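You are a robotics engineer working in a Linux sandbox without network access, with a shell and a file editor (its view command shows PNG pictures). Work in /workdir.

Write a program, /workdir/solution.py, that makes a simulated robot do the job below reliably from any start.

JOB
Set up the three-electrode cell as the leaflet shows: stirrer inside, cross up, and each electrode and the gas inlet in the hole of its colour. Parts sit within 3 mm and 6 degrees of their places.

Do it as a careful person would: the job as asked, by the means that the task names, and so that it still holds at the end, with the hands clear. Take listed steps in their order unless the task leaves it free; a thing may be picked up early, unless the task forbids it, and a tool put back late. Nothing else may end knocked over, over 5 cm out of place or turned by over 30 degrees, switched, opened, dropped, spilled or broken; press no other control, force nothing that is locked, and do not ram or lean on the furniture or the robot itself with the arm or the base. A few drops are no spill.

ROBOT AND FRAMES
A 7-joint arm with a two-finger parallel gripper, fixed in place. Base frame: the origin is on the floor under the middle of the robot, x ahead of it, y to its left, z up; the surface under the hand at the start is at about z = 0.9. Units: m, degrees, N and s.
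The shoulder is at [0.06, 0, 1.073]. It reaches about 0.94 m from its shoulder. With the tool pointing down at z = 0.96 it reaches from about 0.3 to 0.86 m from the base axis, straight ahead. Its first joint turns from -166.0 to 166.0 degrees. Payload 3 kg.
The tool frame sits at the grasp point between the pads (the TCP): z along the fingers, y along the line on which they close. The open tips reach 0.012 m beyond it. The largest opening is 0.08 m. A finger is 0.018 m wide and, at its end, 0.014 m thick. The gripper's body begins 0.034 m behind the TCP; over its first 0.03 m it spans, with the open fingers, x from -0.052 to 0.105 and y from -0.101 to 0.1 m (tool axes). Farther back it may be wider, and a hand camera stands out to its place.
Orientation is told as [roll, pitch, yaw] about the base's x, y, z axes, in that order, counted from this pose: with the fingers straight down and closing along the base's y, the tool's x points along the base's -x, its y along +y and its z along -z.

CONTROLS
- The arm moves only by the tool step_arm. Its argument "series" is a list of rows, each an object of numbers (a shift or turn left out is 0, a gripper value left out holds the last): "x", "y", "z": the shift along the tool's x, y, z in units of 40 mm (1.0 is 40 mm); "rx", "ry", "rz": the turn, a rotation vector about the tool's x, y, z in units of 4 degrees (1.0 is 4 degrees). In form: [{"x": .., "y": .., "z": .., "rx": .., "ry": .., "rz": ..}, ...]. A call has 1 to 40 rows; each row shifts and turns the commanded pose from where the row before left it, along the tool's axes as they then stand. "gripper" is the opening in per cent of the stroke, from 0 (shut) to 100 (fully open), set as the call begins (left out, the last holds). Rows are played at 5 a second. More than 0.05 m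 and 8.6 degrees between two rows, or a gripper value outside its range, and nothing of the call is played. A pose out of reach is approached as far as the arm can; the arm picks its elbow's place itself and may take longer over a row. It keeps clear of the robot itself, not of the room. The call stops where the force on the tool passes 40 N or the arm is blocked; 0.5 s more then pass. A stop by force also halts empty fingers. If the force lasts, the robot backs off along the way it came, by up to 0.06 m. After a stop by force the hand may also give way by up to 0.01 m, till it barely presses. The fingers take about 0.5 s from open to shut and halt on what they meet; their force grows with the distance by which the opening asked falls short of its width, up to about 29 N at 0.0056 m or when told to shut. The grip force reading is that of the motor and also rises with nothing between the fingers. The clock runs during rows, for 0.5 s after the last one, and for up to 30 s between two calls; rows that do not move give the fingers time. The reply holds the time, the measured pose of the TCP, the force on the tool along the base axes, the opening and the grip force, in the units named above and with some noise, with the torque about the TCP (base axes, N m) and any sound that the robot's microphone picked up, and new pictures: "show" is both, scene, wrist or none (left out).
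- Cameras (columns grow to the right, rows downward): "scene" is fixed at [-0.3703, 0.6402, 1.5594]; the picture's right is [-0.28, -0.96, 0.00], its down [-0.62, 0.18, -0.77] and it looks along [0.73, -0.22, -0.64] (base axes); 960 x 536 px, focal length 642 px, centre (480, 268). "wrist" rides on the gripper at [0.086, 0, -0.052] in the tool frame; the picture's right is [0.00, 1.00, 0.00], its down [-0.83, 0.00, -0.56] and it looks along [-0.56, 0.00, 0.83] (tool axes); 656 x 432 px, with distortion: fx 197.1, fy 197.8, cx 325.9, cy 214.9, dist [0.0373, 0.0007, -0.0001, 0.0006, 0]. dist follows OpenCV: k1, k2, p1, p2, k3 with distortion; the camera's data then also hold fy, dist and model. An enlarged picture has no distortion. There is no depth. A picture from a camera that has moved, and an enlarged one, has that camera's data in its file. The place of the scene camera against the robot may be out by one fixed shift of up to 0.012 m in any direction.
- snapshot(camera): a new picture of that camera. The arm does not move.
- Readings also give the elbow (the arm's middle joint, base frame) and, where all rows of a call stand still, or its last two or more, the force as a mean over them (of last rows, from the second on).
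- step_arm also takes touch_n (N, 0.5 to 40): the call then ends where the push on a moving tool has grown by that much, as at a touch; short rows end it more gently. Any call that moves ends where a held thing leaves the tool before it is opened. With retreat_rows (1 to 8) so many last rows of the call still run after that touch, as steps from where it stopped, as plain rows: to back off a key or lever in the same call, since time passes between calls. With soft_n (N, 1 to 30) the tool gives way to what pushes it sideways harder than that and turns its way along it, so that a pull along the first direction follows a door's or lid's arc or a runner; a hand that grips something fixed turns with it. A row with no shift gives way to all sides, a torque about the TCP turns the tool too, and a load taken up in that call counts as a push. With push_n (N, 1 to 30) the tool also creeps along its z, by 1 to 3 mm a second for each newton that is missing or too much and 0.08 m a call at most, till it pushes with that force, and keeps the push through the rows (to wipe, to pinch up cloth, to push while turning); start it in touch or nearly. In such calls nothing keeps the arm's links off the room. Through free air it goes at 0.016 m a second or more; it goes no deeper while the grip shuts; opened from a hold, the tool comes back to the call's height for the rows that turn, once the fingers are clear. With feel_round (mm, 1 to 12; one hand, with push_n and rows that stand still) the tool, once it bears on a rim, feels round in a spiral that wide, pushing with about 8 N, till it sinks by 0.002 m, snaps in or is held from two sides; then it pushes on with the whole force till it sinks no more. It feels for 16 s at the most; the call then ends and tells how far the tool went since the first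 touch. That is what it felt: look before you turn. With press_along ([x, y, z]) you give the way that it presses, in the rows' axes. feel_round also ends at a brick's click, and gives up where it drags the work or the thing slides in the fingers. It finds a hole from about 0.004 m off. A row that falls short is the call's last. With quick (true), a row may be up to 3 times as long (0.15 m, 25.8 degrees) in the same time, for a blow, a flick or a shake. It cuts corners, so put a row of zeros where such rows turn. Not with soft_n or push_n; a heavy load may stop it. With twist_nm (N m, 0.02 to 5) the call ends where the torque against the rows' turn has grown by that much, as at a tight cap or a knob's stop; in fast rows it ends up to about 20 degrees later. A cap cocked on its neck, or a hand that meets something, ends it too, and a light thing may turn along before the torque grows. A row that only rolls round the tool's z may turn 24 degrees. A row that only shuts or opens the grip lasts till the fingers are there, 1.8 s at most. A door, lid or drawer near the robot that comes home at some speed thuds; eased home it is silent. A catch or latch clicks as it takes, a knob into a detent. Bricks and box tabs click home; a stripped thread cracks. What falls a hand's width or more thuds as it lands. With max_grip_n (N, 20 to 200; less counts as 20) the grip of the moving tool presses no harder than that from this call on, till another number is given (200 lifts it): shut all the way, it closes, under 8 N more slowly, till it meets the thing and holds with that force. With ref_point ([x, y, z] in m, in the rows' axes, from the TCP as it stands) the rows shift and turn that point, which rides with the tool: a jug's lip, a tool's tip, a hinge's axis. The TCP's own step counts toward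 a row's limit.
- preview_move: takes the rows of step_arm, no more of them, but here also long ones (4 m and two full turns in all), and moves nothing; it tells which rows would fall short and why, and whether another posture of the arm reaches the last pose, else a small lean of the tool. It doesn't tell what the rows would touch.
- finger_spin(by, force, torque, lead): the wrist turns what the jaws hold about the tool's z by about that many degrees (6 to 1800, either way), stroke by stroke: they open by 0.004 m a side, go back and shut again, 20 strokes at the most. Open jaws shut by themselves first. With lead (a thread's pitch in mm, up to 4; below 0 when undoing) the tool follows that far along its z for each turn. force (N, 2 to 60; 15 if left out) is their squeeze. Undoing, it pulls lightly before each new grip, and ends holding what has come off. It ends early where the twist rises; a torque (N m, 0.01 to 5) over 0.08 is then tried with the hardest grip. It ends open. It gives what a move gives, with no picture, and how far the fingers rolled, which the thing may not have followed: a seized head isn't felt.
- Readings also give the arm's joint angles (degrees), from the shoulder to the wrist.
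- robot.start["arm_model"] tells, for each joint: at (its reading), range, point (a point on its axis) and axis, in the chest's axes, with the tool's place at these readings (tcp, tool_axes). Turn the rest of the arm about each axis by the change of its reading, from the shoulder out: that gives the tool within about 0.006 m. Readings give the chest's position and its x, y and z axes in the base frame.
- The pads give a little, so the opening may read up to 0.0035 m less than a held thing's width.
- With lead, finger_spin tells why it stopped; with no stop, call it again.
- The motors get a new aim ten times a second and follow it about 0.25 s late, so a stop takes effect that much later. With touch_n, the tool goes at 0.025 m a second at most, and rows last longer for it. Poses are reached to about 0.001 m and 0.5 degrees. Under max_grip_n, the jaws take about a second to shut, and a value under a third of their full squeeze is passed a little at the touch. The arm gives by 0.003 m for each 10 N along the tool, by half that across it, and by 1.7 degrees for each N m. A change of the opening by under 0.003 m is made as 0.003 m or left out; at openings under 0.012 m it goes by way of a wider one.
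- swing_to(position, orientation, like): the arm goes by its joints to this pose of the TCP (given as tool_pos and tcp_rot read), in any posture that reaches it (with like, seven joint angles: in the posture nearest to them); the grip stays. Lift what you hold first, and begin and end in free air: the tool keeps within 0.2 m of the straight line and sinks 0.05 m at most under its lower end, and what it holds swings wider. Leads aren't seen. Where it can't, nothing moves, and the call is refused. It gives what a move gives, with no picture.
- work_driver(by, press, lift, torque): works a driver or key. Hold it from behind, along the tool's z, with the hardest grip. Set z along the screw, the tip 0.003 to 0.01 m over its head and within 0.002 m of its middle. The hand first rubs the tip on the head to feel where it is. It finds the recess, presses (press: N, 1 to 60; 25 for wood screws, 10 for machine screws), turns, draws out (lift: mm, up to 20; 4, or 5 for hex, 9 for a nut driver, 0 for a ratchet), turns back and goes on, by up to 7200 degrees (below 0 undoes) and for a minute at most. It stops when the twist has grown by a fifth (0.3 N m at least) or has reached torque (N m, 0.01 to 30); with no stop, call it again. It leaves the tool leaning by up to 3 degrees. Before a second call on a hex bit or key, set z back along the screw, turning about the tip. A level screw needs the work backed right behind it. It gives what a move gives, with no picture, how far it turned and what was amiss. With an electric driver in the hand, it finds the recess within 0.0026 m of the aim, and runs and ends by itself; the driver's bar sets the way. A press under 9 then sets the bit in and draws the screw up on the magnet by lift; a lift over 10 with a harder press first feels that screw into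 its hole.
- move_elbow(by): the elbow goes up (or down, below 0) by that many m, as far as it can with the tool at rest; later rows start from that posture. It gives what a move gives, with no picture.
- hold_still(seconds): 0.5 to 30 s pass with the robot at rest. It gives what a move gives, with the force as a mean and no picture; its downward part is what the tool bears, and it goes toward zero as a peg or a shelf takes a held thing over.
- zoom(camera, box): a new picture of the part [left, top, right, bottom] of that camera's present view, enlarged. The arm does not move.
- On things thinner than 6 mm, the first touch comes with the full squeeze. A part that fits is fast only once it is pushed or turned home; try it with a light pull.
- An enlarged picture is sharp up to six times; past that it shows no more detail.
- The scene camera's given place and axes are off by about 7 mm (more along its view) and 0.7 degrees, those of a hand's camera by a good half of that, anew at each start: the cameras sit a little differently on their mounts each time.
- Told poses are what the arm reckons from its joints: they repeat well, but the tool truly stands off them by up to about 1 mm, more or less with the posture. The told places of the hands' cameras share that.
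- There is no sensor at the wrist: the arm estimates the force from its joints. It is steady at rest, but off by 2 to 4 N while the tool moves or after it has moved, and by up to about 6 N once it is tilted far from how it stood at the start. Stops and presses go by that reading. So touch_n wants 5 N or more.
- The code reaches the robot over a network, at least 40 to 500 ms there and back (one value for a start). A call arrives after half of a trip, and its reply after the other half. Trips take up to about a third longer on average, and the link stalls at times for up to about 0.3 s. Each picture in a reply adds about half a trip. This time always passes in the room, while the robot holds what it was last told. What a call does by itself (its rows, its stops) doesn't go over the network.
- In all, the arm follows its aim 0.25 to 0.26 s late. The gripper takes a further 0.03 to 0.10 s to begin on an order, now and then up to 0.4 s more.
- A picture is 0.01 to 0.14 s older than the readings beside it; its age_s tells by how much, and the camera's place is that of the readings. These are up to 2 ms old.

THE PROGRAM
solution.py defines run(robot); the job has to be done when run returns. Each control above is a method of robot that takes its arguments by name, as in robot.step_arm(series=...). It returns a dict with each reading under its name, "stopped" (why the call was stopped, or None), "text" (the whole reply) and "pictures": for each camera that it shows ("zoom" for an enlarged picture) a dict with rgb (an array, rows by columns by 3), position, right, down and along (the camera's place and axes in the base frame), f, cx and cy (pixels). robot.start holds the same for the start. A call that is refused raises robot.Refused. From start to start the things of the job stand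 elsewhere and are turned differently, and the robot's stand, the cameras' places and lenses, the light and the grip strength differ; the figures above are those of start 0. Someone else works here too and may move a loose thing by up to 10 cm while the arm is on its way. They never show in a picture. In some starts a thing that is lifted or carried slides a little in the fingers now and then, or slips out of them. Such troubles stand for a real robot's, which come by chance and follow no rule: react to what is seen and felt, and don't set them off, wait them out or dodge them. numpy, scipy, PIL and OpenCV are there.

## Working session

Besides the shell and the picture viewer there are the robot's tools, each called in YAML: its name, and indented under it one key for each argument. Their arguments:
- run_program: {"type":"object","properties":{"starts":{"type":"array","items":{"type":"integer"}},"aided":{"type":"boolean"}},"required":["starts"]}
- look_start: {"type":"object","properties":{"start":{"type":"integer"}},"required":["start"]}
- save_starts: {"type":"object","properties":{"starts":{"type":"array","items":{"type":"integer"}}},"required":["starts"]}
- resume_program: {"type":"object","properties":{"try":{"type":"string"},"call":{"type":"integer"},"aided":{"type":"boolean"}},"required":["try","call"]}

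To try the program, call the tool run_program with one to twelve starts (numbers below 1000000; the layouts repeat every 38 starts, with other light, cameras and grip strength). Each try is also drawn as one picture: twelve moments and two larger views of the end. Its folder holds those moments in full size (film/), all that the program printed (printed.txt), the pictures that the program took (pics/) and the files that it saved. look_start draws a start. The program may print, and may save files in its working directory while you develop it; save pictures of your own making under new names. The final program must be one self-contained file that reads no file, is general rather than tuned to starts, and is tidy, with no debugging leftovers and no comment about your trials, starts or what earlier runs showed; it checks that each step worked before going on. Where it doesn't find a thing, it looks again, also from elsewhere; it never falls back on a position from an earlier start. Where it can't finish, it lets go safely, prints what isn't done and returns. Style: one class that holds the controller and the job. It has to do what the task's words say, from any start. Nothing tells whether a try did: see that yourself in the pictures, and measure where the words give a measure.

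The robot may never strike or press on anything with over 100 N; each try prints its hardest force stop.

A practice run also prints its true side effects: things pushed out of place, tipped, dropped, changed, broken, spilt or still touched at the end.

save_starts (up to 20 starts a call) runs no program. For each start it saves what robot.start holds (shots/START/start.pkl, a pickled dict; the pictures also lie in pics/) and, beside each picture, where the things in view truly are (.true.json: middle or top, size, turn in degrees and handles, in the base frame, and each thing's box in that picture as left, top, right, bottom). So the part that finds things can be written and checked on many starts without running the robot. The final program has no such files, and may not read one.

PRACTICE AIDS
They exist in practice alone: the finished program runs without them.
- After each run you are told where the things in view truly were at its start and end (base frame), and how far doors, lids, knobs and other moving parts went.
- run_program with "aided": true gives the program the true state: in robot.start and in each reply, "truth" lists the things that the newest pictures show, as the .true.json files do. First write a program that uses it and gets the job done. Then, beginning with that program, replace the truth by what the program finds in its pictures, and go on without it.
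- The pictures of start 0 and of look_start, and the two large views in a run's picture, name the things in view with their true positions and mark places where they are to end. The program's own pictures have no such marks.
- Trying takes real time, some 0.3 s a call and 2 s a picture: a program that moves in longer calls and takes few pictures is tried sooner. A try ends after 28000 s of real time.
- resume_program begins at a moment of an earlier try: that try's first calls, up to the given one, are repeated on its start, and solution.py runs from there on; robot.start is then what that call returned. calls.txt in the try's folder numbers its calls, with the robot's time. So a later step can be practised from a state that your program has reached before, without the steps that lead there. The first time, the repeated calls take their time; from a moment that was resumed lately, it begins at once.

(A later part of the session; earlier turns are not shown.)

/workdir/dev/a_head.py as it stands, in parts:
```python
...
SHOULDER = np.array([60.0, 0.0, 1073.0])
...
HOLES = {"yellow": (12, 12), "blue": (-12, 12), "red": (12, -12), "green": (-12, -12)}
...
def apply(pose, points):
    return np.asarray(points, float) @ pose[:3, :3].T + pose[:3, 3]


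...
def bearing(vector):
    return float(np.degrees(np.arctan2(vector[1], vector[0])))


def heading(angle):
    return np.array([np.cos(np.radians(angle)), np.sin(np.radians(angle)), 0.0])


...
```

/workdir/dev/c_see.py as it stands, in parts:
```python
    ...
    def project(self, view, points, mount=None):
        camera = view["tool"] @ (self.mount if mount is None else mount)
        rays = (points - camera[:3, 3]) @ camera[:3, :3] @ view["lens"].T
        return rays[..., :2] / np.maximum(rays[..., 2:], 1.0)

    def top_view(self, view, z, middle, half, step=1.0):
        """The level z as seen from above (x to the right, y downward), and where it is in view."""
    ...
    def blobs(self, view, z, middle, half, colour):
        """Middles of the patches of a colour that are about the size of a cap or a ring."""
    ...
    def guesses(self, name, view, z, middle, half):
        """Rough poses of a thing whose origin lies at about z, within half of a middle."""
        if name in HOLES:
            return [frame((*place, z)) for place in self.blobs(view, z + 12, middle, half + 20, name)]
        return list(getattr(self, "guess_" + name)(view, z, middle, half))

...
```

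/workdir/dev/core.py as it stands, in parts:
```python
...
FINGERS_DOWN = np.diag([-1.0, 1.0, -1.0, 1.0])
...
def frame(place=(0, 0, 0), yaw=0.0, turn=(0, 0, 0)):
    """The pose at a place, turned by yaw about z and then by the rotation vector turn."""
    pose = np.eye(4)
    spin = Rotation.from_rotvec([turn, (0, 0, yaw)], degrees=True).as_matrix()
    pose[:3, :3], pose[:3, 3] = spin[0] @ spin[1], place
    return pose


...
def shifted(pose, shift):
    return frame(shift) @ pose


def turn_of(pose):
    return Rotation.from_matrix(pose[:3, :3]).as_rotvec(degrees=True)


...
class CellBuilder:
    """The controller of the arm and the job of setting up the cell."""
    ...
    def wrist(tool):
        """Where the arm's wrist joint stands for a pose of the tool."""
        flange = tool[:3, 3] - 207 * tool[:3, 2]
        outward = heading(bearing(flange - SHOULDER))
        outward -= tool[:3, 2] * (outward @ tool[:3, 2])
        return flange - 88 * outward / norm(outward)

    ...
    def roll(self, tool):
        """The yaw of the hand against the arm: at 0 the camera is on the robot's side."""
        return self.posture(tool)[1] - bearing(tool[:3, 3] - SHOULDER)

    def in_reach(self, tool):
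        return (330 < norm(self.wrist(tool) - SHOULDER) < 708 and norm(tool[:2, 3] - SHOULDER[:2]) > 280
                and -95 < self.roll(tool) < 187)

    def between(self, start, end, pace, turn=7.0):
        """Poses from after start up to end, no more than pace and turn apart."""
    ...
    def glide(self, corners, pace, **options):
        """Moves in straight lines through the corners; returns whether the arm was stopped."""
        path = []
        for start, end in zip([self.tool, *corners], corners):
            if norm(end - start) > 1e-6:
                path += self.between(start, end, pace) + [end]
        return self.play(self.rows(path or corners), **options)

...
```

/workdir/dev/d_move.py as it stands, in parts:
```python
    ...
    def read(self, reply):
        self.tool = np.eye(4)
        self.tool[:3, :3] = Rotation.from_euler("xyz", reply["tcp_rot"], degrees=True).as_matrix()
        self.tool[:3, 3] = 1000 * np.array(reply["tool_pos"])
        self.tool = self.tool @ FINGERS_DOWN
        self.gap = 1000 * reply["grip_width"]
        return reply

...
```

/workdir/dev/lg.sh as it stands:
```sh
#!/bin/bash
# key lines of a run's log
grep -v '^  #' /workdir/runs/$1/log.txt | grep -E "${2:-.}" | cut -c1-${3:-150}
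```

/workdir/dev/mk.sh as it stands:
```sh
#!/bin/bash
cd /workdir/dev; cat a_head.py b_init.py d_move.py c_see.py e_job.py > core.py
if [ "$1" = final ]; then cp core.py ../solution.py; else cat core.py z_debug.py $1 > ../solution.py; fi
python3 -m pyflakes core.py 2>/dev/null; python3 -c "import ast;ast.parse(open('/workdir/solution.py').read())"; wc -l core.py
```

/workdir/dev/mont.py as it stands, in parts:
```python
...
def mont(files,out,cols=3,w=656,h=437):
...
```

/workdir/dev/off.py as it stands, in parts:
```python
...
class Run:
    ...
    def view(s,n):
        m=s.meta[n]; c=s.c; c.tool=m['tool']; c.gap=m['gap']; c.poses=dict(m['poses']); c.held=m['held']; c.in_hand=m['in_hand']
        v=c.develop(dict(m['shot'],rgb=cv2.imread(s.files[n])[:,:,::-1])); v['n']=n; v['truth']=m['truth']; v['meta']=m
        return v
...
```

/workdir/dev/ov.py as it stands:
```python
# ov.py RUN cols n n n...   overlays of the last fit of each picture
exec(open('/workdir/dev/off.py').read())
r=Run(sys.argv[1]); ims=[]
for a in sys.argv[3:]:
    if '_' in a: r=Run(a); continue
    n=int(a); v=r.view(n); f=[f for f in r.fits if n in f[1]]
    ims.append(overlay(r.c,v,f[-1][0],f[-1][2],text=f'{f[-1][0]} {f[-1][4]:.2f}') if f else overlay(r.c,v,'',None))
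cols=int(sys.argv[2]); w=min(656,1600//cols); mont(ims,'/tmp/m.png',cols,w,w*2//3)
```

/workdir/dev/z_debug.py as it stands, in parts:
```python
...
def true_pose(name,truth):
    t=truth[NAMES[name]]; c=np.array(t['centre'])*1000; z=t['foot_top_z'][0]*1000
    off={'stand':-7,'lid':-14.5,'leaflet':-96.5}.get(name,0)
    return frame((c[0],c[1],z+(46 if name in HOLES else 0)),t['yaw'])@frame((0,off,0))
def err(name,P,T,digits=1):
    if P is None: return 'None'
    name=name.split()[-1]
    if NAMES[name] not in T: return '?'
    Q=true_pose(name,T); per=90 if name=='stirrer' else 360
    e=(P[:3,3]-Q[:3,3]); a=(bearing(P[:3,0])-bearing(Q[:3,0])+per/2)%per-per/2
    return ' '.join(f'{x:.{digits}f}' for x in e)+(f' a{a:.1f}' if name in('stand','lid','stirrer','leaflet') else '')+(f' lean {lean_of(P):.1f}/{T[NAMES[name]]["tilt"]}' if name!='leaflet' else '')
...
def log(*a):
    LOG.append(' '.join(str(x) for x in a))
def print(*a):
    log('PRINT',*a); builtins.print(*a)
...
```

```bash
cd /workdir; cat > dev/seg.sh <<'E'
#!/bin/bash
# seg.sh RUN from to : log lines between two call numbers, short
awk -v a=$2 -v b=$3 '/^  #/{n=substr($1,2)+0} n>=a && n<=b' /workdir/runs/$1/log.txt | grep -v "^fit stand\|^spot \(${4:-xx}\)" | sed 's/mean force.*//; s/; the commanded.*err/ err/; s/the force on the tool changed by as much as was asked/TOUCH/; s/  */ /g; s/'"'"'//g; s/rows //; s/\] \[[^]]*\]$/]/' | cut -c1-${5:-170}
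E
chmod +x dev/seg.sh; dev/lg.sh 015_start3 'grip green|see green' | head -4; dev/lg.sh 015_start6 'grip green';  grep -n '===== blue' runs/015_start13/log.txt | head -1; awk '/===== blue/{f=1} f&&/^  #/{print $1; exit}' runs/015_start13/log.txt; dev/seg.sh 015_start13 152 186 'red\|green\|stand'
```

```text
grip green r 611 roll 13 slant 0 (30, False) room 16.4
see green 206 [ 1.2 -0.  -1.6] [-0.   0.6 -0. ] prior ERR -0.1 -0.4 -0.2 lean 0.2/0
see green 209 [ 0.4 -0.  -0.3] [ 0.  -0.3 -0. ] prior ERR -0.3 0.2 -0.4 lean 0.2/0
grip green r 612 roll 14 slant 0 (30, False) room 16.4
grip green r 654 roll 11 slant 0 (30, False) room 16.4
grip green r 654 roll 11 slant 0 (30, False) room 16.4
177:===== blue
#148
 #153 t218 9 [ 540.2 512.7 1065.4] [0.0, 0.0, 10.2] F [-1.1, -0.1, 0.4] w 0.0203 0.0 err [-0.3 0.5 -0.3]
 #154 t220 4 {gripper: 100.0} [ 540.3 512.7 1065.5] [0.0, 0.0, 9.7] F [-1.6, -0.4, 0.0] w 0.08 0.0 
spot blue [155] 2 ERR -1.0 -0.0 -0.3 lean 0.0/0
 #156 t222 3 [ 553.9 439.6 1046.3] [0.0, 0.0, 10.2] F [-1.3, -0.7, -0.4] w 0.08 0.2 err [ 1. -0.5 0.6]
grip blue r 660 roll -32 slant 0 (30, True) room 16.4
spot blue [157] 2 ERR -1.1 -0.2 -0.3 lean 0.0/0
fit blue [155, 157] share 1.00 moved [0.1 0. 0. ] ERR -0.8 -0.1 -0.7 lean 0.1/0
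 #158 t224 4 {gripper: 37.5} [ 553.8 439.7 1046.3] [0.0, 0.0, 10.3] F [-1.3, -0.8, -0.2] w 0.0301 0.0 
 #159 t225 3 [ 553.4 438.6 1030.2] [0.0, 0.0, 10.3] F [-0.8, -1.1, 0.6] w 0.0301 0.1 err [ 0.2 0.2 -0.1]
 #160 t227 6 {touch_n: 7.0} [ 553.4 439. 1005.2] [0.0, 0.0, 10.3] F [-1.3, -0.8, 1.5] w 0.0301 0.0 err [ 0.2 -0.2 -0.1]
 #161 t228 5 {touch_n: 7.0} [552.6 438.9 985.3] [0.0, 0.0, 10.3] F [-1.1, -1.0, 1.3] w 0.0301 0.0 err [-0.6 -0.2 -0. ]
 #162 t229 3 {touch_n: 7.0} [553.8 438.6 975.3] [0.0, 0.0, 10.3] F [-0.9, -1.6, 1.4] w 0.0301 0.1 err [ 0.5 0.4 -0. ]
 #163 t231 4 {gripper: 0.0} [553.8 438.6 975.3] [0.0, 0.0, 9.8] F [-1.1, -1.4, 1.2] w 0.0109 37.8 
see blue 164 [ 1.4 -0.6 -1.4] [ 0. 0. -0.] prior ERR -0.7 0.5 -0.7 lean 0.1/0
 #165 t234 9 [ 553.5 438.7 1031.3] [0.0, 0.0, 9.7] F [-0.5, -0.6, 0.5] w 0.0108 38.1 err [-0.3 -0.1 0. ]
PRINT MOVED working electrode t234-238 cur blue [-6. -5. 0.] 3.0 0
PRINT MOVED counter electrode t234-238 cur blue [-5. -2. 0.] 4.0 0
PRINT MOVED electrode holder t234-238 cur blue [-6. -4. 0.] 4.0 0
 #166 t238 19 [ 387.2 498. 1085. ] [-0.2, 0.0, 74.5] F [-1.1, -1.7, 0.6] w 0.0108 38.3 err [-1. -0.5 -0.7]
fit lid [167] share 0.91 moved [-0.6 -0.3 0.2] ERR -0.9 0.4 0.0 a-0.3 lean 0.1/0
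see blue 168 [-0.7 -0.7 5.6] [ 0.1 -9.4 -0. ] prior ERR -1.9 0.5 12.0 lean 0.1/1
PRINT in hand blue [-2.1 -0.7 21.4] change [-2.6 -0.7 5.5]
 #169 t240 3 [ 387.2 499.4 1085.9] [0.1, 9.4, 73.3] F [-1.1, -1.5, -0.1] w 0.0108 37.8 err [-0.3 0.4 0.4]
 #170 t242 4 {touch_n: 7.0} [ 387.4 500.1 1078. ] [0.1, 9.4, 73.3] F [-0.8, -0.8, 1.6] w 0.0108 38.3 err [0.4 0.3 0.6]
 #171 t243 3 {touch_n: 7.0} [ 387.2 500.2 1074.4] [0.0, 9.4, 73.3] F [-1.1, -1.7, 7.5] w 0.0108 38.1 err [-0. 0.1 2.9]
 #172 t244 15 {touch_n: 7.0} [ 387.1 500.2 1074.4] [-0.1, 9.1, 73.3] F [-0.9, -1.6, 2.1] w 0.0108 38.5 stopped in row 3: TOUCH err [-8. 0.2 52.8]
PRINT feel blue
 #173 t264 3 {push_n: 9.0, feel_round: 2.5, press_along: [-0.1581580672544835, 0.001723361325802003, 0.9874123028340628]} [ 386.5 493.3 1028.1] [1.2, 12.6, 73.9] F [-0.3,
 #174 t266 3 {touch_n: 7.0} [ 386.3 493.2 1028. ] [1.2, 12.7, 73.9] F [-1.1, -0.6, 2.1] w 0.0108 38.8 stopped in row 3: TOUCH err [-1.7 -0.3 6.9]
PRINT feel blue
 #175 t282 3 {push_n: 9.0, feel_round: 2.5, press_along: [-0.21984620435283753, -0.02043005403003327, 0.9753205930995104]} [ 385. 486.5 1016.1] [1.3, 13.3, 75.8] F [-0.3,
 #176 t284 3 {touch_n: 7.0} [ 385.2 487.2 1020.8] [1.3, 13.3, 75.8] F [0.0, -1.6, 0.2] w 0.0108 37.1 err [0.7 0. 0.1]
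 #177 t285 4 {gripper: 24.5} [ 385.1 487.2 1020.8] [1.3, 13.3, 75.8] F [0.0, -1.6, 0.3] w 0.0198 0.0 
 #178 t287 6 [ 389.8 500.3 1079.2] [1.3, 13.3, 75.8] F [-0.9, -0.9, -0.3] w 0.0198 0.1 err [ 0. -0. 0.]
 #179 t289 6 [ 393.8 499.8 1117.1] [0.1, 0.1, 56.6] F [0.2, -0.4, 0.6] w 0.0198 0.0 err [-0.1 0.4 0. ]
fit blue [180] share 0.25 moved [-0.6 -1.8 0. ] ERR 37.6 32.4 28.0 lean 0.1/90
PRINT the reference electrode does not sit in its place
===== blue
 #181 t290 5 [ 380.5 467.8 1268.7] [0.0, 2.8, 56.3] F [-0.5, 0.0, 0.3] w 0.0198 0.0 err [ 0. -0.3 -0.1]
spot blue [182, 183, 184, 185] 8 ERR None
spot blue [182, 183, 184, 185] 9 ERR 298.2 130.9 -14.3 lean 0.0/90
PRINT there is no room to grip the reference electrode
===== blue
 #186 t293 2 [ 380.6 467.7 1268.4] [0.0, 2.9, 55.8] F [-0.2, 0.1, 0.6] w 0.0198 0.1 err [ 0. 0.2 -0.4]
spot blue [187, 188, 189, 190] 5 ERR None
spot blue [187, 188, 189, 190] 9 ERR None
```

```bash
cd /workdir; awk '/===== stirrer/{b=""} /^  #/{if(!b)b=$1} /does not sit/{print b,$0; exit}' runs/015_start9/log.txt; dev/seg.sh 015_start9 88 104 'red\|green\|stand\|blue\|yel\|lid' 140; echo; dev/lg.sh 015_start10 'spot lid|glass' | head -14; echo; dev/seg.sh 015_start15 21 56 'red\|green\|stand\|blue\|yel\|lid\|stir' 130 | grep -v 'gripper: 100'
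```

```text
#71 PRINT the stirrer does not sit in its place
 #88 t171 4 [192.6 747.9 951.9] [0.3, -0.2, 135.1] F [-0.1, -1.2, -0.5] w 0.0148 45.0 err [-0.2 -0.1 -0.8]
 #89 t176 18 [ 378.6 593.4 1051.1] [-0.1, -0.2, 88.4] F [0.5, -0.9, -0.2] w 0.0148 45.4 err [0. 0.2 1.1]
see stirrer 91 [-0.9 0.6 0.8] [-0.1 -9.4 0. ] prior ERR 0.6 -0.2 1.7 a0.3 lean 0.2/1
PRINT in hand stirrer [-2.3 0.6 22.1] change [-2. 0.6 0.6]
 #92 t178 3 [ 377. 594.7 1033.4] [0.1, 9.5, 88.1] F [0.0, 0.0, -0.2] w 0.0148 45.4 err [ 0.4 -0.3 -0.3]
 #93 t180 3 {touch_n: 7.0} [ 377.1 594.5 1026.5] [0.1, 9.4, 88.1] F [-0.6, 0.3, -0.5] w 0.0148 44.4 err [-0.1 -0.2 0.8]
 #94 t181 3 {touch_n: 7.0} [ 377.3 593.6 1019.8] [0.1, 9.4, 88.1] F [0.9, 0.1, 0.0] w 0.0148 45.1 err [-0.8 0. -0.1]
 #95 t184 10 {touch_n: 7.0} [377.5 594.8 985.4] [0.1, 9.4, 88.1] F [-0.2, -0.4, 0.2] w 0.0148 44.8 err [ 0.4 0.2 -0.3]
 #96 t186 4 {gripper: 22.500000000000007} [377.5 594.9 985.6] [0.1, 9.4, 88.1] F [-0.4, -0.8, 0.2] w 0.0179 0.0 
 #97 t188 6 [ 377.4 604.5 1045.2] [0.1, 9.4, 88.1] F [0.0, 0.1, -1.5] w 0.0179 0.1 err [-0.3 -0.5 0.4]
 #98 t190 7 [ 410.5 652.7 1064. ] [-0.1, -0.1, 62.0] F [-0.6, -0.9, 0.5] w 0.0179 0.0 err [ 0.1 -0.3 -0.4]
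fit stirrer [99] share 0.19 moved [-0.1 2. 0. ] ERR 3.6 3.1 4.6 a-33.5 lean 0.0/90
PRINT the stirrer does not sit in its place
 #100 t192 4 {gripper: 32.37499999999999} [ 410.6 652.6 1064.1] [-0.1, -0.1, 62.1] F [-0.7, -0.8, 0.4] w 0.026 0.1 
 #101 t195 7 [ 411.3 652.7 1134.7] [-0.1, -0.1, 62.1] F [1.6, 0.0, -0.4] w 0.026 0.1 err [0.5 0.7 0.6]
===== stirrer
 #102 t197 7 [ 326.6 495.4 1273.9] [0.0, 3.0, 61.8] F [0.2, -0.8, 0.9] w 0.026 0.1 err [-0.7 -0.2 -0. ]
spot stirrer [103, 104, 105, 106] 4 ERR None
spot stirrer [104, 105, 106] 50 ERR None

===== glass
spot glass [17, 18, 19, 20] 44 ERR -0.3 0.7 0.5 lean 0.0/0
spot lid [] 0 ERR None
spot glass [23] 4 ERR -0.7 -0.7 0.5 lean 0.0/0
grip glass r 574 roll 7 slant 0 (80, True) room 24.0
spot glass [25] 1 ERR None
PRINT the glass is not where it was
===== glass
spot glass [29, 30, 31, 32] 43 ERR -0.3 1.2 0.5 lean 0.0/0
spot lid [] 0 ERR None
spot glass [35] 4 ERR -0.4 0.2 0.5 lean 0.0/0
grip glass r 635 roll 8 slant 0 (80, True) room 24.0
spot glass [37] 3 ERR -0.4 0.5 0.5 lean 0.0/0
fit glass [35, 37] share 0.74 moved [ 0.   0.  -0.1] ERR -0.4 0.3 0.7 lean 0.1/0

 #21 t52 9 [ 173. 515.7 1039.7] [0.4, 0.1, 80.1] F [-1.0, 1.0, 0.6] w 0.08 0.1 err [-0.7 -0.8 -0.4]
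spot glass [23] 4 ERR 0.3 -0.1 0.0 lean 0.0/0
 #24 t57 3 [ 247.1 502. 1020.5] [0.0, -0.2, 80.1] F [-1.2, -0.7, 3.1] w 0.08 0.0 err [ 0.1 -0.2 0.5]
grip glass r 536 roll 10 slant 0 (80, True) room 22.8
spot glass [25] 3 ERR 0.4 0.0 0.0 lean 0.0/0
fit glass [23, 25] share 0.83 moved [ 0. 0.2 -0.5] ERR 0.4 0.2 -0.4 lean 0.2/0
 #27 t61 3 [ 247.9 502.5 1004.9] [-0.1, -0.2, 80.1] F [0.2, 0.0, 2.5] w 0.08 0.0 err [0.7 0.2 0.3]
 #28 t63 7 {touch_n: 7.0} [247.1 501.4 979.8] [-0.1, -0.2, 80.1] F [-0.2, 0.3, 3.6] w 0.08 0.0 err [-0.6 -0.3 0.2]
 #29 t65 6 {touch_n: 7.0} [247.5 502.3 972.2] [0.1, -0.2, 80.1] F [-0.5, -0.4, 3.7] w 0.08 0.1 stopped in row 4: TOUCH err [ 0.3 -
PRINT the fingers met something before they were round the glass
 #31 t69 7 [ 246.6 501.4 1042.4] [-0.1, -0.2, 80.1] F [-0.8, 1.7, 0.6] w 0.08 0.1 err [-0.3 0.2 -0.2]
===== glass
 #32 t72 8 [ 383.7 463.9 1273. ] [0.2, 3.0, 55.2] F [-0.8, 0.2, 3.4] w 0.08 0.0 err [ 0.6 1. -0.5]
spot glass [33, 34, 35, 36] 4 ERR None
spot glass [33, 34, 35, 36] 53 ERR 0.6 1.1 0.0 lean 0.0/0
 #37 t83 10 [ 110. 499.7 1039.8] [0.1, 0.3, 90.1] F [-0.4, 0.9, 2.9] w 0.08 0.0 err [ 0.6 -0.6 -0.2]
spot glass [39] 4 ERR -0.1 -0.2 0.0 lean 0.0/0
 #40 t87 3 [ 185.6 497.6 1020.5] [-0.2, -0.2, 90.0] F [-0.6, -0.1, 0.8] w 0.08 0.0 err [-0.2 0.7 0.4]
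grip glass r 513 roll 14 slant 0 (80, True) room 24.0
spot glass [41] 3 ERR 0.4 -0.2 0.0 lean 0.0/0
fit glass [39, 41] share 0.79 moved [-0.1 -0.2 0.2] ERR 0.3 0.3 -0.8 lean 0.2/0
 #43 t91 3 [ 185. 497.6 1004.1] [0.2, -0.1, 90.0] F [0.4, -0.2, 2.3] w 0.08 0.1 err [-0.3 -0.4 -0.1]
 #44 t93 6 {touch_n: 7.0} [185.1 498.3 979.1] [0.2, -0.1, 90.0] F [-0.5, -0.1, 2.8] w 0.08 0.1 err [ 0.3 -0.3 -0.1]
 #45 t95 5 {touch_n: 7.0} [185.9 497.8 958.8] [0.2, -0.1, 90.0] F [0.0, 0.6, 1.3] w 0.08 0.0 err [-0.3 0.5 -0.4]
 #46 t97 3 {touch_n: 7.0} [184.7 498.9 949.6] [0.2, -0.1, 90.0] F [0.0, 0.3, 1.5] w 0.08 0.0 err [ 0.8 -0.7 0.4]
 #47 t99 4 {gripper: 0.0} [184.7 498.8 949.5] [0.2, -0.1, 90.0] F [-0.4, 0.1, 1.6] w 0.0576 42.9 
see glass 48 [ 0.4 -0.3 -0.9] [ 0. 0.5 -0. ] prior ERR -0.5 0.3 -0.8 lean 0.2/0
 #49 t101 4 [185.3 498.3 979.2] [0.2, -0.1, 90.0] F [-0.1, 0.8, 2.6] w 0.0576 43.3 err [-0.5 0.6 -0.3]
 #50 t104 9 [ 287.4 462.9 1035. ] [0.3, 0.3, 92.1] F [-1.6, -0.1, 2.6] w 0.0 33.3 stopped in row 5: the held thing left the tool; 
PRINT the glass slipped out of the fingers
 #51 t105 4 {gripper: 30.0} [ 287.5 462.8 1035.1] [0.2, 0.4, 92.0] F [-1.7, 0.3, 2.4] w 0.024 0.1 
 #52 t108 7 [ 287.4 462.3 1104.9] [0.2, 0.4, 92.0] F [-1.9, 0.4, 1.5] w 0.024 0.0 err [-1. -0.4 -0.2]
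===== glass
 #53 t110 7 [ 382.7 464.7 1273.5] [0.2, 3.0, 55.2] F [-1.3, -1.3, 3.5] w 0.024 0.1 err [ 0.7 -0.3 -0. ]
spot glass [54, 55, 56, 57] 43 ERR 86.9 -40.6 0.0 lean 0.0/0
```

```bash
cd /workdir; dev/lg.sh 015_start10 'see stirrer|spot (stand|yellow)' | tail -8| cut -c1-120; dev/lg.sh 015_start9 'see stirrer'; python3 dev/ov.py 015_start9 3 87 91 015_start10 17 19 96 98
```

```text
see stirrer 73 [-1.   0.4  0.2] [-0.   4.3 -0. ] prior ERR 0.7 0.3 0.7 a0.1 lean 0.1/0
see stirrer 77 [ 0.7  0.3 -0.9] [ -0. -11.   0.] prior ERR 1.6 1.0 -0.1 a-0.2 lean 0.3/0
spot stand [87, 88, 89, 90] 4 ERR 0.0 0.0 0.5 a-0.3 lean 0.0/0
spot yellow [87, 88, 89, 90] 6 ERR 0.6 -0.4 0.5 lean 0.0/0
spot stand [107, 108, 109, 110] 4 ERR -0.5 -0.3 0.5 a-0.3 lean 0.0/0
spot yellow [107, 108, 109, 110] 6 ERR 0.2 -0.4 0.5 lean 0.0/0
spot stand [127, 128, 129, 130] 4 ERR 0.2 0.4 0.5 a-0.4 lean 0.0/0
spot yellow [127, 128, 129, 130] 6 ERR 0.5 -0.3 0.5 lean 0.0/0
see stirrer 61 [-2.   0.5  1.1] [ 0. -2.  0.] prior ERR -0.1 -0.1 0.5 a-0.5 lean 0.2/0
see stirrer 64 [ 0.2  0.2 -0.9] [-0.2  7.3  0. ] prior ERR 0.5 0.1 1.1 a0.1 lean 0.3/1
see stirrer 87 [-1.3  0.7  0.4] [-0.1  4.6 -0. ] prior ERR 0.2 0.3 1.3 a-0.0 lean 0.1/1
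see stirrer 91 [-0.9  0.6  0.8] [-0.1 -9.4  0. ] prior ERR 0.6 -0.2 1.7 a0.3 lean 0.2/1Traceback (most recent call last):
  File "/workdir/dev/ov.py", line 6, in <module>
    n=int(a); v=r.view(n); f=[f for f in r.fits if n in f[1]]
                ~~~~~~^^^
  File "<string>", line 15, in view
KeyError: 96
```

View /tmp/m.png

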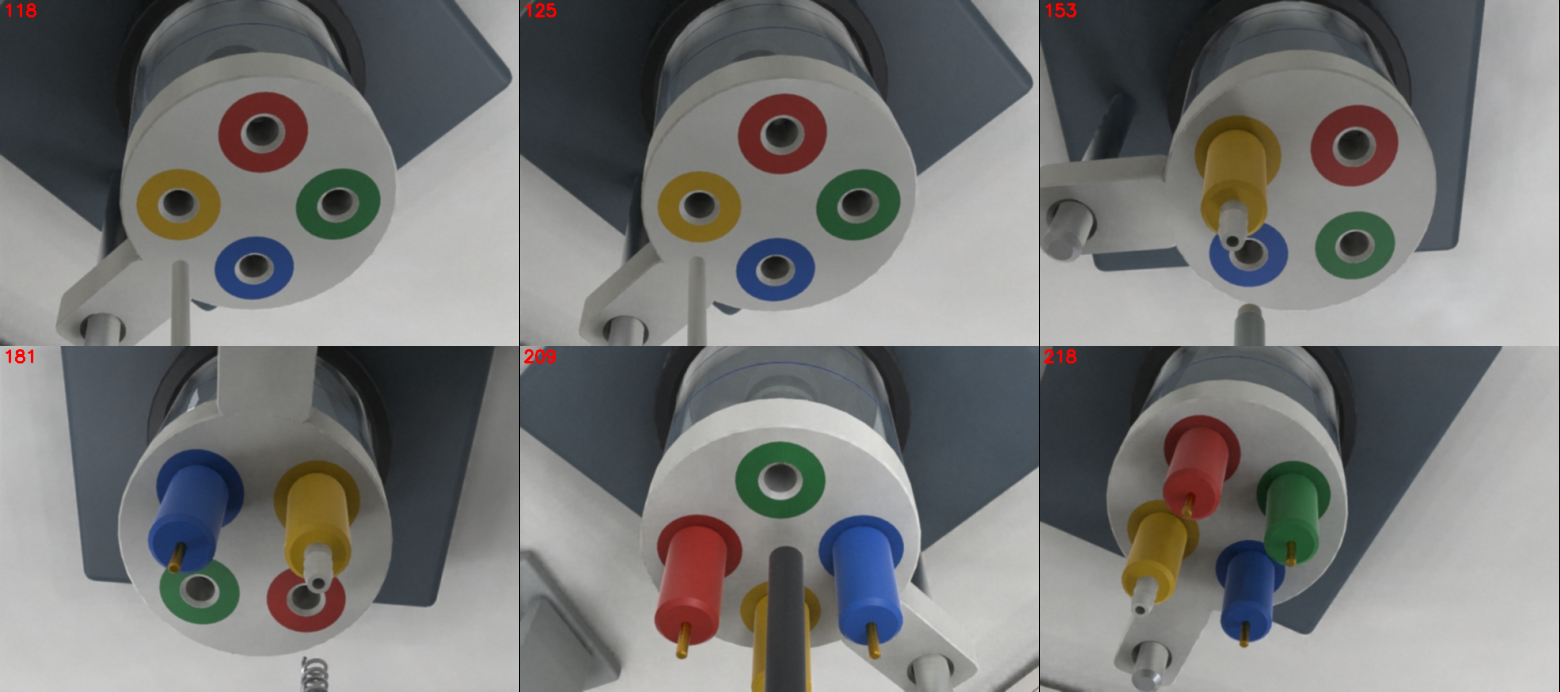

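```bash
cd /workdir; python3 dev/ov.py 015_start9 3 87 91 64 015_start10 77 92 93
```

```text
(no output)
```

View /tmp/m.png

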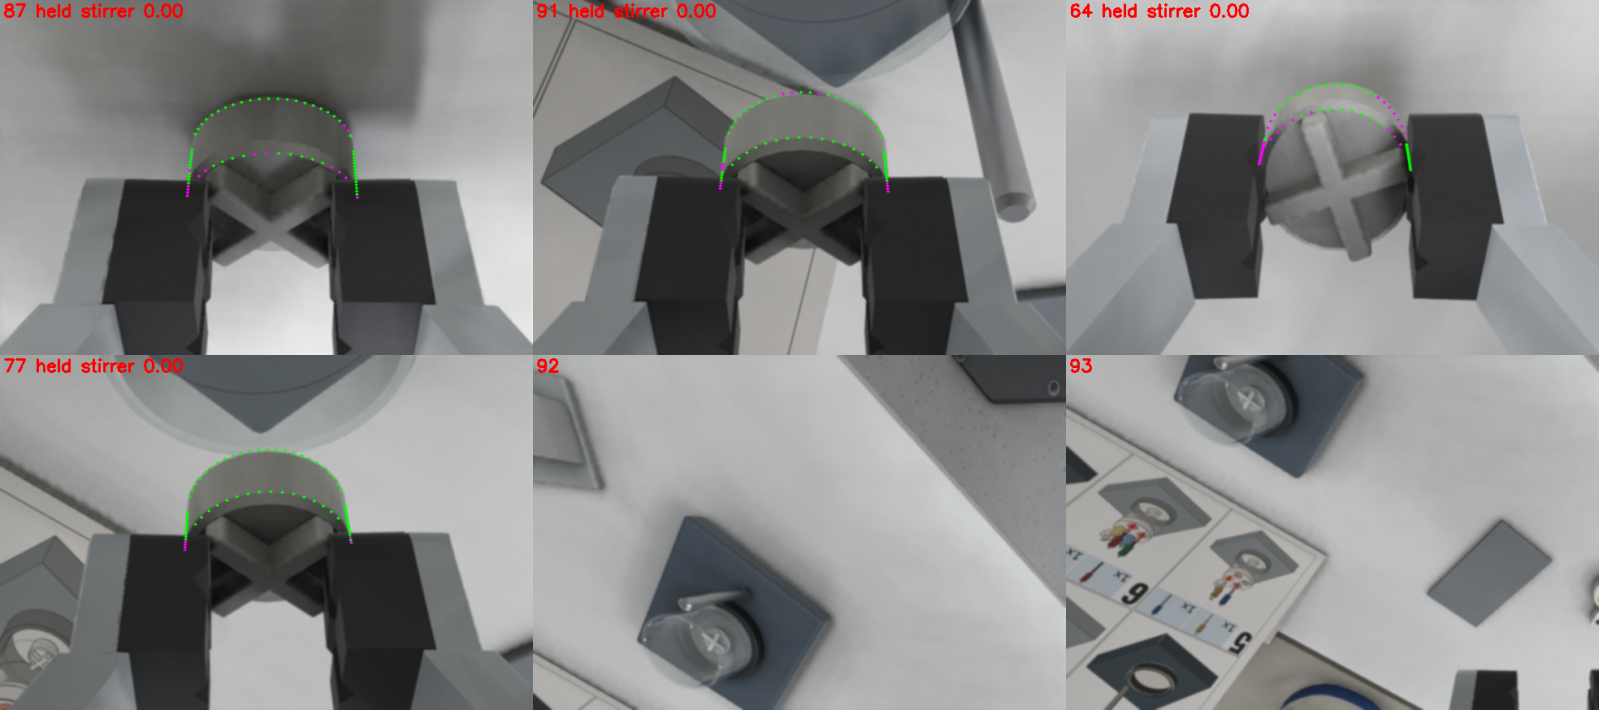

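```bash
cd /workdir/dev; cat > /tmp/t.py <<'E'
exec(open('/workdir/dev/off.py').read())
r=Run('015_start10'); c=r.c; ims=[]
for n in (90,95):
    v=r.view(n); T=true_pose('lid',r.meta[147 if 147 in r.meta else max(r.meta)]['truth']); uv=c.project(v,T[None,:3,3])[0]; print(n,uv)
    rgb,seen=c.top_view(v,919,T[:3,3],60,0.25); ims.append(np.uint8(np.clip(rgb*190*(0.6+0.4*seen[...,None]),0,255))[:,:,::-1])
    for col,h in HOLES.items():
        p=apply(T,(*h,19)); print(col,c.blobs(v,919,T[:3,3],60,col),p.round())
    print([err('lid',g,v['truth']) for g in c.guesses('lid',v,900,T[:3,3],60)])
    mid=SHOULDER+640*heading(bearing(c.poses['stand'][:3,3]-SHOULDER)+24); print(len(c.guesses('lid',v,900,mid,440)))
mont(ims,'/tmp/m.png',2,400,400)
E
python3 /tmp/t.py
```

```text
90 [514.85086158 204.10903757]
yellow [array([-10.61853083, 828.33652451])] [-10. 828. 919.]
blue [] [-32. 838. 919.]
red [array([-20.44109611, 805.80803204])] [-20. 806. 919.]
green [] [-42. 816. 919.]
[]
0
95 [166.10570595 283.07535672]
yellow [array([-10.68492682, 827.97879025])] [-10. 828. 919.]
blue [] [-32. 838. 919.]
red [array([-20.96129813, 805.49742598])] [-20. 806. 919.]
green [] [-42. 816. 919.]
[]
0
```

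View /tmp/m.png

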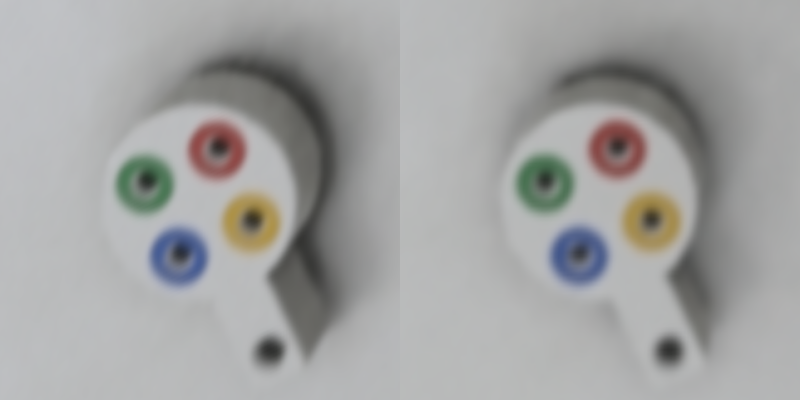

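```bash
cd /workdir/dev; cat > /tmp/x.py <<'E'
def run(robot):
    c=CellBuilder(robot); c.bench=900
    def ok(tool):
        rows=c.rows(c.between(c.tool,tool,150,25)); t=robot.preview_move(series=rows)['text']; return t
    c.glide([shifted(c.tool,(0,0,60))],40)
    c.glide([frame(SHOULDER*(1,1,0)+600*heading(70)+(0,0,1150),70)@FINGERS_DOWN],40)
    first=True
    for slant,dev,z in ((45,0,920),(45,20,925),(50,0,920),(0,0,925),(45,180,920),(45,90,920),(45,-90,920)):
        out=[]
        for want in (706,710,714,717,720):
            for r in np.arange(450,960,1.):
                tool=frame(SHOULDER*(1,1,0)+r*heading(70)+(0,0,z),70+dev+180*(dev!=180))@frame(turn=(0,slant*(1 if dev!=180 else 1),0))@FINGERS_DOWN
                if norm(c.wrist(tool)-SHOULDER)>=want: break
            t=ok(tool)
            if first or want==720 and slant==50: print(t[-400:]); first=False
            out.append((want,int(r),'short' not in t))
        print(slant,dev,'z axis',tool[:3,2].round(2),'roll',round(c.roll(tool)),out)
E
./mk.sh; cat core.py /tmp/x.py > ../solution.py
```

```text
1059 core.py
```

run_program:
  starts: [12]
  aided: true

```text
start 12: the program ran to its end; ended at 12 s after 37 calls; force stops 0; side effects: none; picture: runs/016_start12/film.png
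truly, at the start (base frame, m): cell stand middle [0.426, 0.556, 0.957], turned 108.0 degrees; glass cell middle [0.507, 0.424, 0.93], turned -53.0 degrees; stirrer disc middle [0.244, 0.657, 0.907], turned 173.0 degrees; cell lid middle [0.386, 0.853, 0.915], turned 94.0 degrees; reference electrode middle [0.641, 0.475, 0.953], turned -55.0 degrees; working electrode middle [0.665, 0.442, 0.953], turned -55.0 degrees; gas inlet middle [0.688, 0.41, 0.954], turned -55.0 degrees; counter electrode middle [0.711, 0.377, 0.953], turned -55.0 degrees
truly, at the end (base frame, m): cell stand middle [0.426, 0.556, 0.957], turned 108.0 degrees; glass cell middle [0.507, 0.424, 0.93], turned -53.0 degrees; stirrer disc middle [0.244, 0.657, 0.907], turned 173.0 degrees; cell lid middle [0.386, 0.853, 0.915], turned 94.0 degrees; reference electrode middle [0.641, 0.475, 0.953], turned -55.0 degrees; working electrode middle [0.665, 0.442, 0.953], turned -55.0 degrees; lid rest middle [0.366, 0.798, 0.903], turned -61.0 degrees
every row is in reach
45 0 z axis [ 0.24  0.66 -0.71] roll 180 [(706, 912, True), (710, 916, True), (714, 920, True), (717, 923, True), (720, 926, True)]
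45 20 z axis [ 0.    0.71 -0.71] roll 200 [(706, 907, True), (710, 911, True), (714, 915, True), (717, 918, True), (720, 921, True)]
every row is in reach
50 0 z axis [ 0.26  0.72 -0.64] roll 180 [(706, 916, True), (710, 920, True), (714, 924, True), (717, 927, True), (720, 930, True)]
0 0 z axis [ 0.  0. -1.] roll 180 [(706, 792, True), (710, 796, True), (714, 800, True), (717, 803, True), (720, 806, True)]
45 180 z axis [ 0.24  0.66 -0.71] roll 180 [(706, 912, True), (710, 916, True), (714, 920, True), (717, 923, True), (720, 926, True)]
45 90 z axis [-0.66  0.24 -0.71] roll -90 [(706, 780, True), (710, 784, True), (714, 788, True), (717, 791, True), (720, 794, True)]
45 -90 z axis [ 0.66 -0.24 -0.71] roll 90 [(706, 780, True), (710, 784, True), (714, 788, True), (717, 791, True), (720, 794, True)]
```

```bash
cd /workdir/dev; cat > /tmp/x.py <<'E'
def run(robot):
    c=CellBuilder(robot); c.bench=900; A=92
    c.glide([shifted(c.tool,(0,0,60))],40)
    home=frame(SHOULDER*(1,1,0)+600*heading(A)+(0,0,1150),A)@FINGERS_DOWN
    c.glide([home],40)
    def pose(r,z,dev,slant,flip): return frame(SHOULDER*(1,1,0)+r*heading(A)+(0,0,z),A+dev+180*flip)@frame(turn=(0,slant*(1 if flip else -1),0))@FINGERS_DOWN
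    def go(t,pace):
        c.glide([t],pace); e=inv(c.tool)@t; return f'{norm(e[:3,3]):.1f}/{norm(turn_of(e)):.1f}'
    for slant in (45,):
        out=[]
        for want in (690,706,710,714,717,720,723):
            for r in np.arange(450,990,.5):
                t=pose(r,1040,0,slant,1)
                if norm(c.wrist(t)-SHOULDER)>=want: break
            out.append((want,go(t,30 if want==690 else 3)))
        print(slant,out)
    c.glide([home],40)
    for flip in (1,0):
      for r in (500,620):
        out=[]
        for dev in range(-180,180,45):
            t=pose(r,930,dev,50 if flip else 38,flip)
            txt=robot.preview_move(series=c.rows(c.between(c.tool,shifted(t,(0,0,60)),150,25)+[t]))['text']
            out.append(f"{dev}:{'Y' if 'every row' in txt else 'n'}{'Y' if c.in_reach(t) else 'n'}({c.roll(t):.0f})")
        print('camera','high' if flip else 'low',r,' '.join(out))
E
cat core.py /tmp/x.py > ../solution.py
```

```text
(no output)
```

run_program:
  starts: [12]
  aided: true

```text
start 12: the program ran to its end; ended at 36 s after 42 calls; force stops 0; side effects: none; picture: runs/017_start12/film.png
truly, at the start (base frame, m): cell stand middle [0.426, 0.556, 0.957], turned 108.0 degrees; glass cell middle [0.507, 0.424, 0.93], turned -53.0 degrees; stirrer disc middle [0.244, 0.657, 0.907], turned 173.0 degrees; cell lid middle [0.386, 0.853, 0.915], turned 94.0 degrees; reference electrode middle [0.641, 0.475, 0.953], turned -55.0 degrees; working electrode middle [0.665, 0.442, 0.953], turned -55.0 degrees; gas inlet middle [0.688, 0.41, 0.954], turned -55.0 degrees; counter electrode middle [0.711, 0.377, 0.953], turned -55.0 degrees
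truly, at the end (base frame, m): cell stand middle [0.426, 0.556, 0.957], turned 108.0 degrees; stirrer disc middle [0.244, 0.657, 0.907], turned 173.0 degrees; cell lid middle [0.386, 0.853, 0.915], turned 94.0 degrees; reference electrode middle [0.641, 0.475, 0.953], turned -55.0 degrees; working electrode middle [0.665, 0.442, 0.953], turned -55.0 degrees; gas inlet middle [0.688, 0.41, 0.954], turned -55.0 degrees; counter electrode middle [0.711, 0.377, 0.953], turned -55.0 degrees
45 [(690, '2.0/0.5'), (706, '0.5/0.3'), (710, '0.6/0.3'), (714, '0.7/0.2'), (717, '0.8/0.2'), (720, '2.2/0.3'), (723, '4.7/0.4')]
camera high 500 -180:YY(0) -135:YY(45) -90:YY(90) -45:Yn(135) 0:Yn(180) 45:Yn(225) 90:YY(-90) 135:YY(-45)
camera high 620 -180:nn(0) -135:YY(45) -90:YY(90) -45:YY(135) 0:YY(180) 45:Yn(225) 90:YY(-90) 135:YY(-45)
camera low 500 -180:YY(180) -135:Yn(225) -90:nY(-90) -45:YY(-45) 0:Yn(0) 45:YY(45) 90:YY(90) 135:YY(135)
camera low 620 -180:YY(180) -135:Yn(225) -90:YY(-90) -45:YY(-45) 0:YY(0) 45:YY(45) 90:YY(90) 135:YY(135)
```

```bash
cd /workdir; for d in runs/015_*; do grep -B1 '^PRINT in hand' $d/log.txt | grep '^see' | sed "s/^see/${d:9}/; s/  */ /g"; done; python3 dev/ov.py 015_start13 3 164 168 $(grep -B1 '^PRINT in hand yellow' runs/015_start13/log.txt | awk '/^see/{print $3}') 015_start6 $(grep -B1 '^PRINT in hand' runs/015_start6/log.txt | awk '/^see/{print $3}') 015_start15 $(grep -B1 '^PRINT in hand lid' runs/015_start15/log.txt | awk '/^see/{print $3}')
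```

```text
start10 stirrer 77 [ 0.7 0.3 -0.9] [ -0. -11. 0.] prior ERR 1.6 1.0 -0.1 a-0.2 lean 0.3/0
start13 stirrer 65 [ 1.2 -0.3 -1.2] [ 0. -0.4 0. ] prior ERR -0.8 -0.4 -0.8 a0.5 lean 0.1/0
start13 lid 110 [ 0.3 -0.4 2.1] [-0.2 2.9 -0.1] prior ERR -1.5 0.4 4.8 a0.4 lean 0.1/3
start13 yellow 139 [ 0.6 -0.6 -0.5] [-0. -2.8 0. ] prior ERR -1.2 1.1 -0.8 lean 0.2/0
start13 blue 168 [-0.7 -0.7 5.6] [ 0.1 -9.4 -0. ] prior ERR -1.9 0.5 12.0 lean 0.1/1
start15 stirrer 112 [ 0. -0.1 1.4] [ 0. -0.1 0. ] prior ERR 0.0 -0.4 1.3 a0.3 lean 0.2/0
start15 lid 141 [ 0.2 -0.1 2.8] [0.1 4.2 0.5] prior ERR 0.5 0.2 7.7 a0.0 lean 0.2/5
start3 stirrer 65 [ 1. -0.1 -0.9] [-0. -0.3 -0. ] prior ERR -0.6 0.1 -0.2 a0.7 lean 0.3/0
start6 red 202 [ 0.8 -0.2 -0.4] [ 0. -2.9 -0. ] prior ERR -0.7 0.1 0.3 lean 0.1/0
start6 green 257 [ 0.7 -0.2 -0.4] [-0.1 -2.3 -0. ] prior ERR -0.7 0.5 0.3 lean 0.3/0
start9 stirrer 64 [ 0.2 0.2 -0.9] [-0.2 7.3 0. ] prior ERR 0.5 0.1 1.1 a0.1 lean 0.3/1
start9 stirrer 91 [-0.9 0.6 0.8] [-0.1 -9.4 0. ] prior ERR 0.6 -0.2 1.7 a0.3 lean 0.2/1
```

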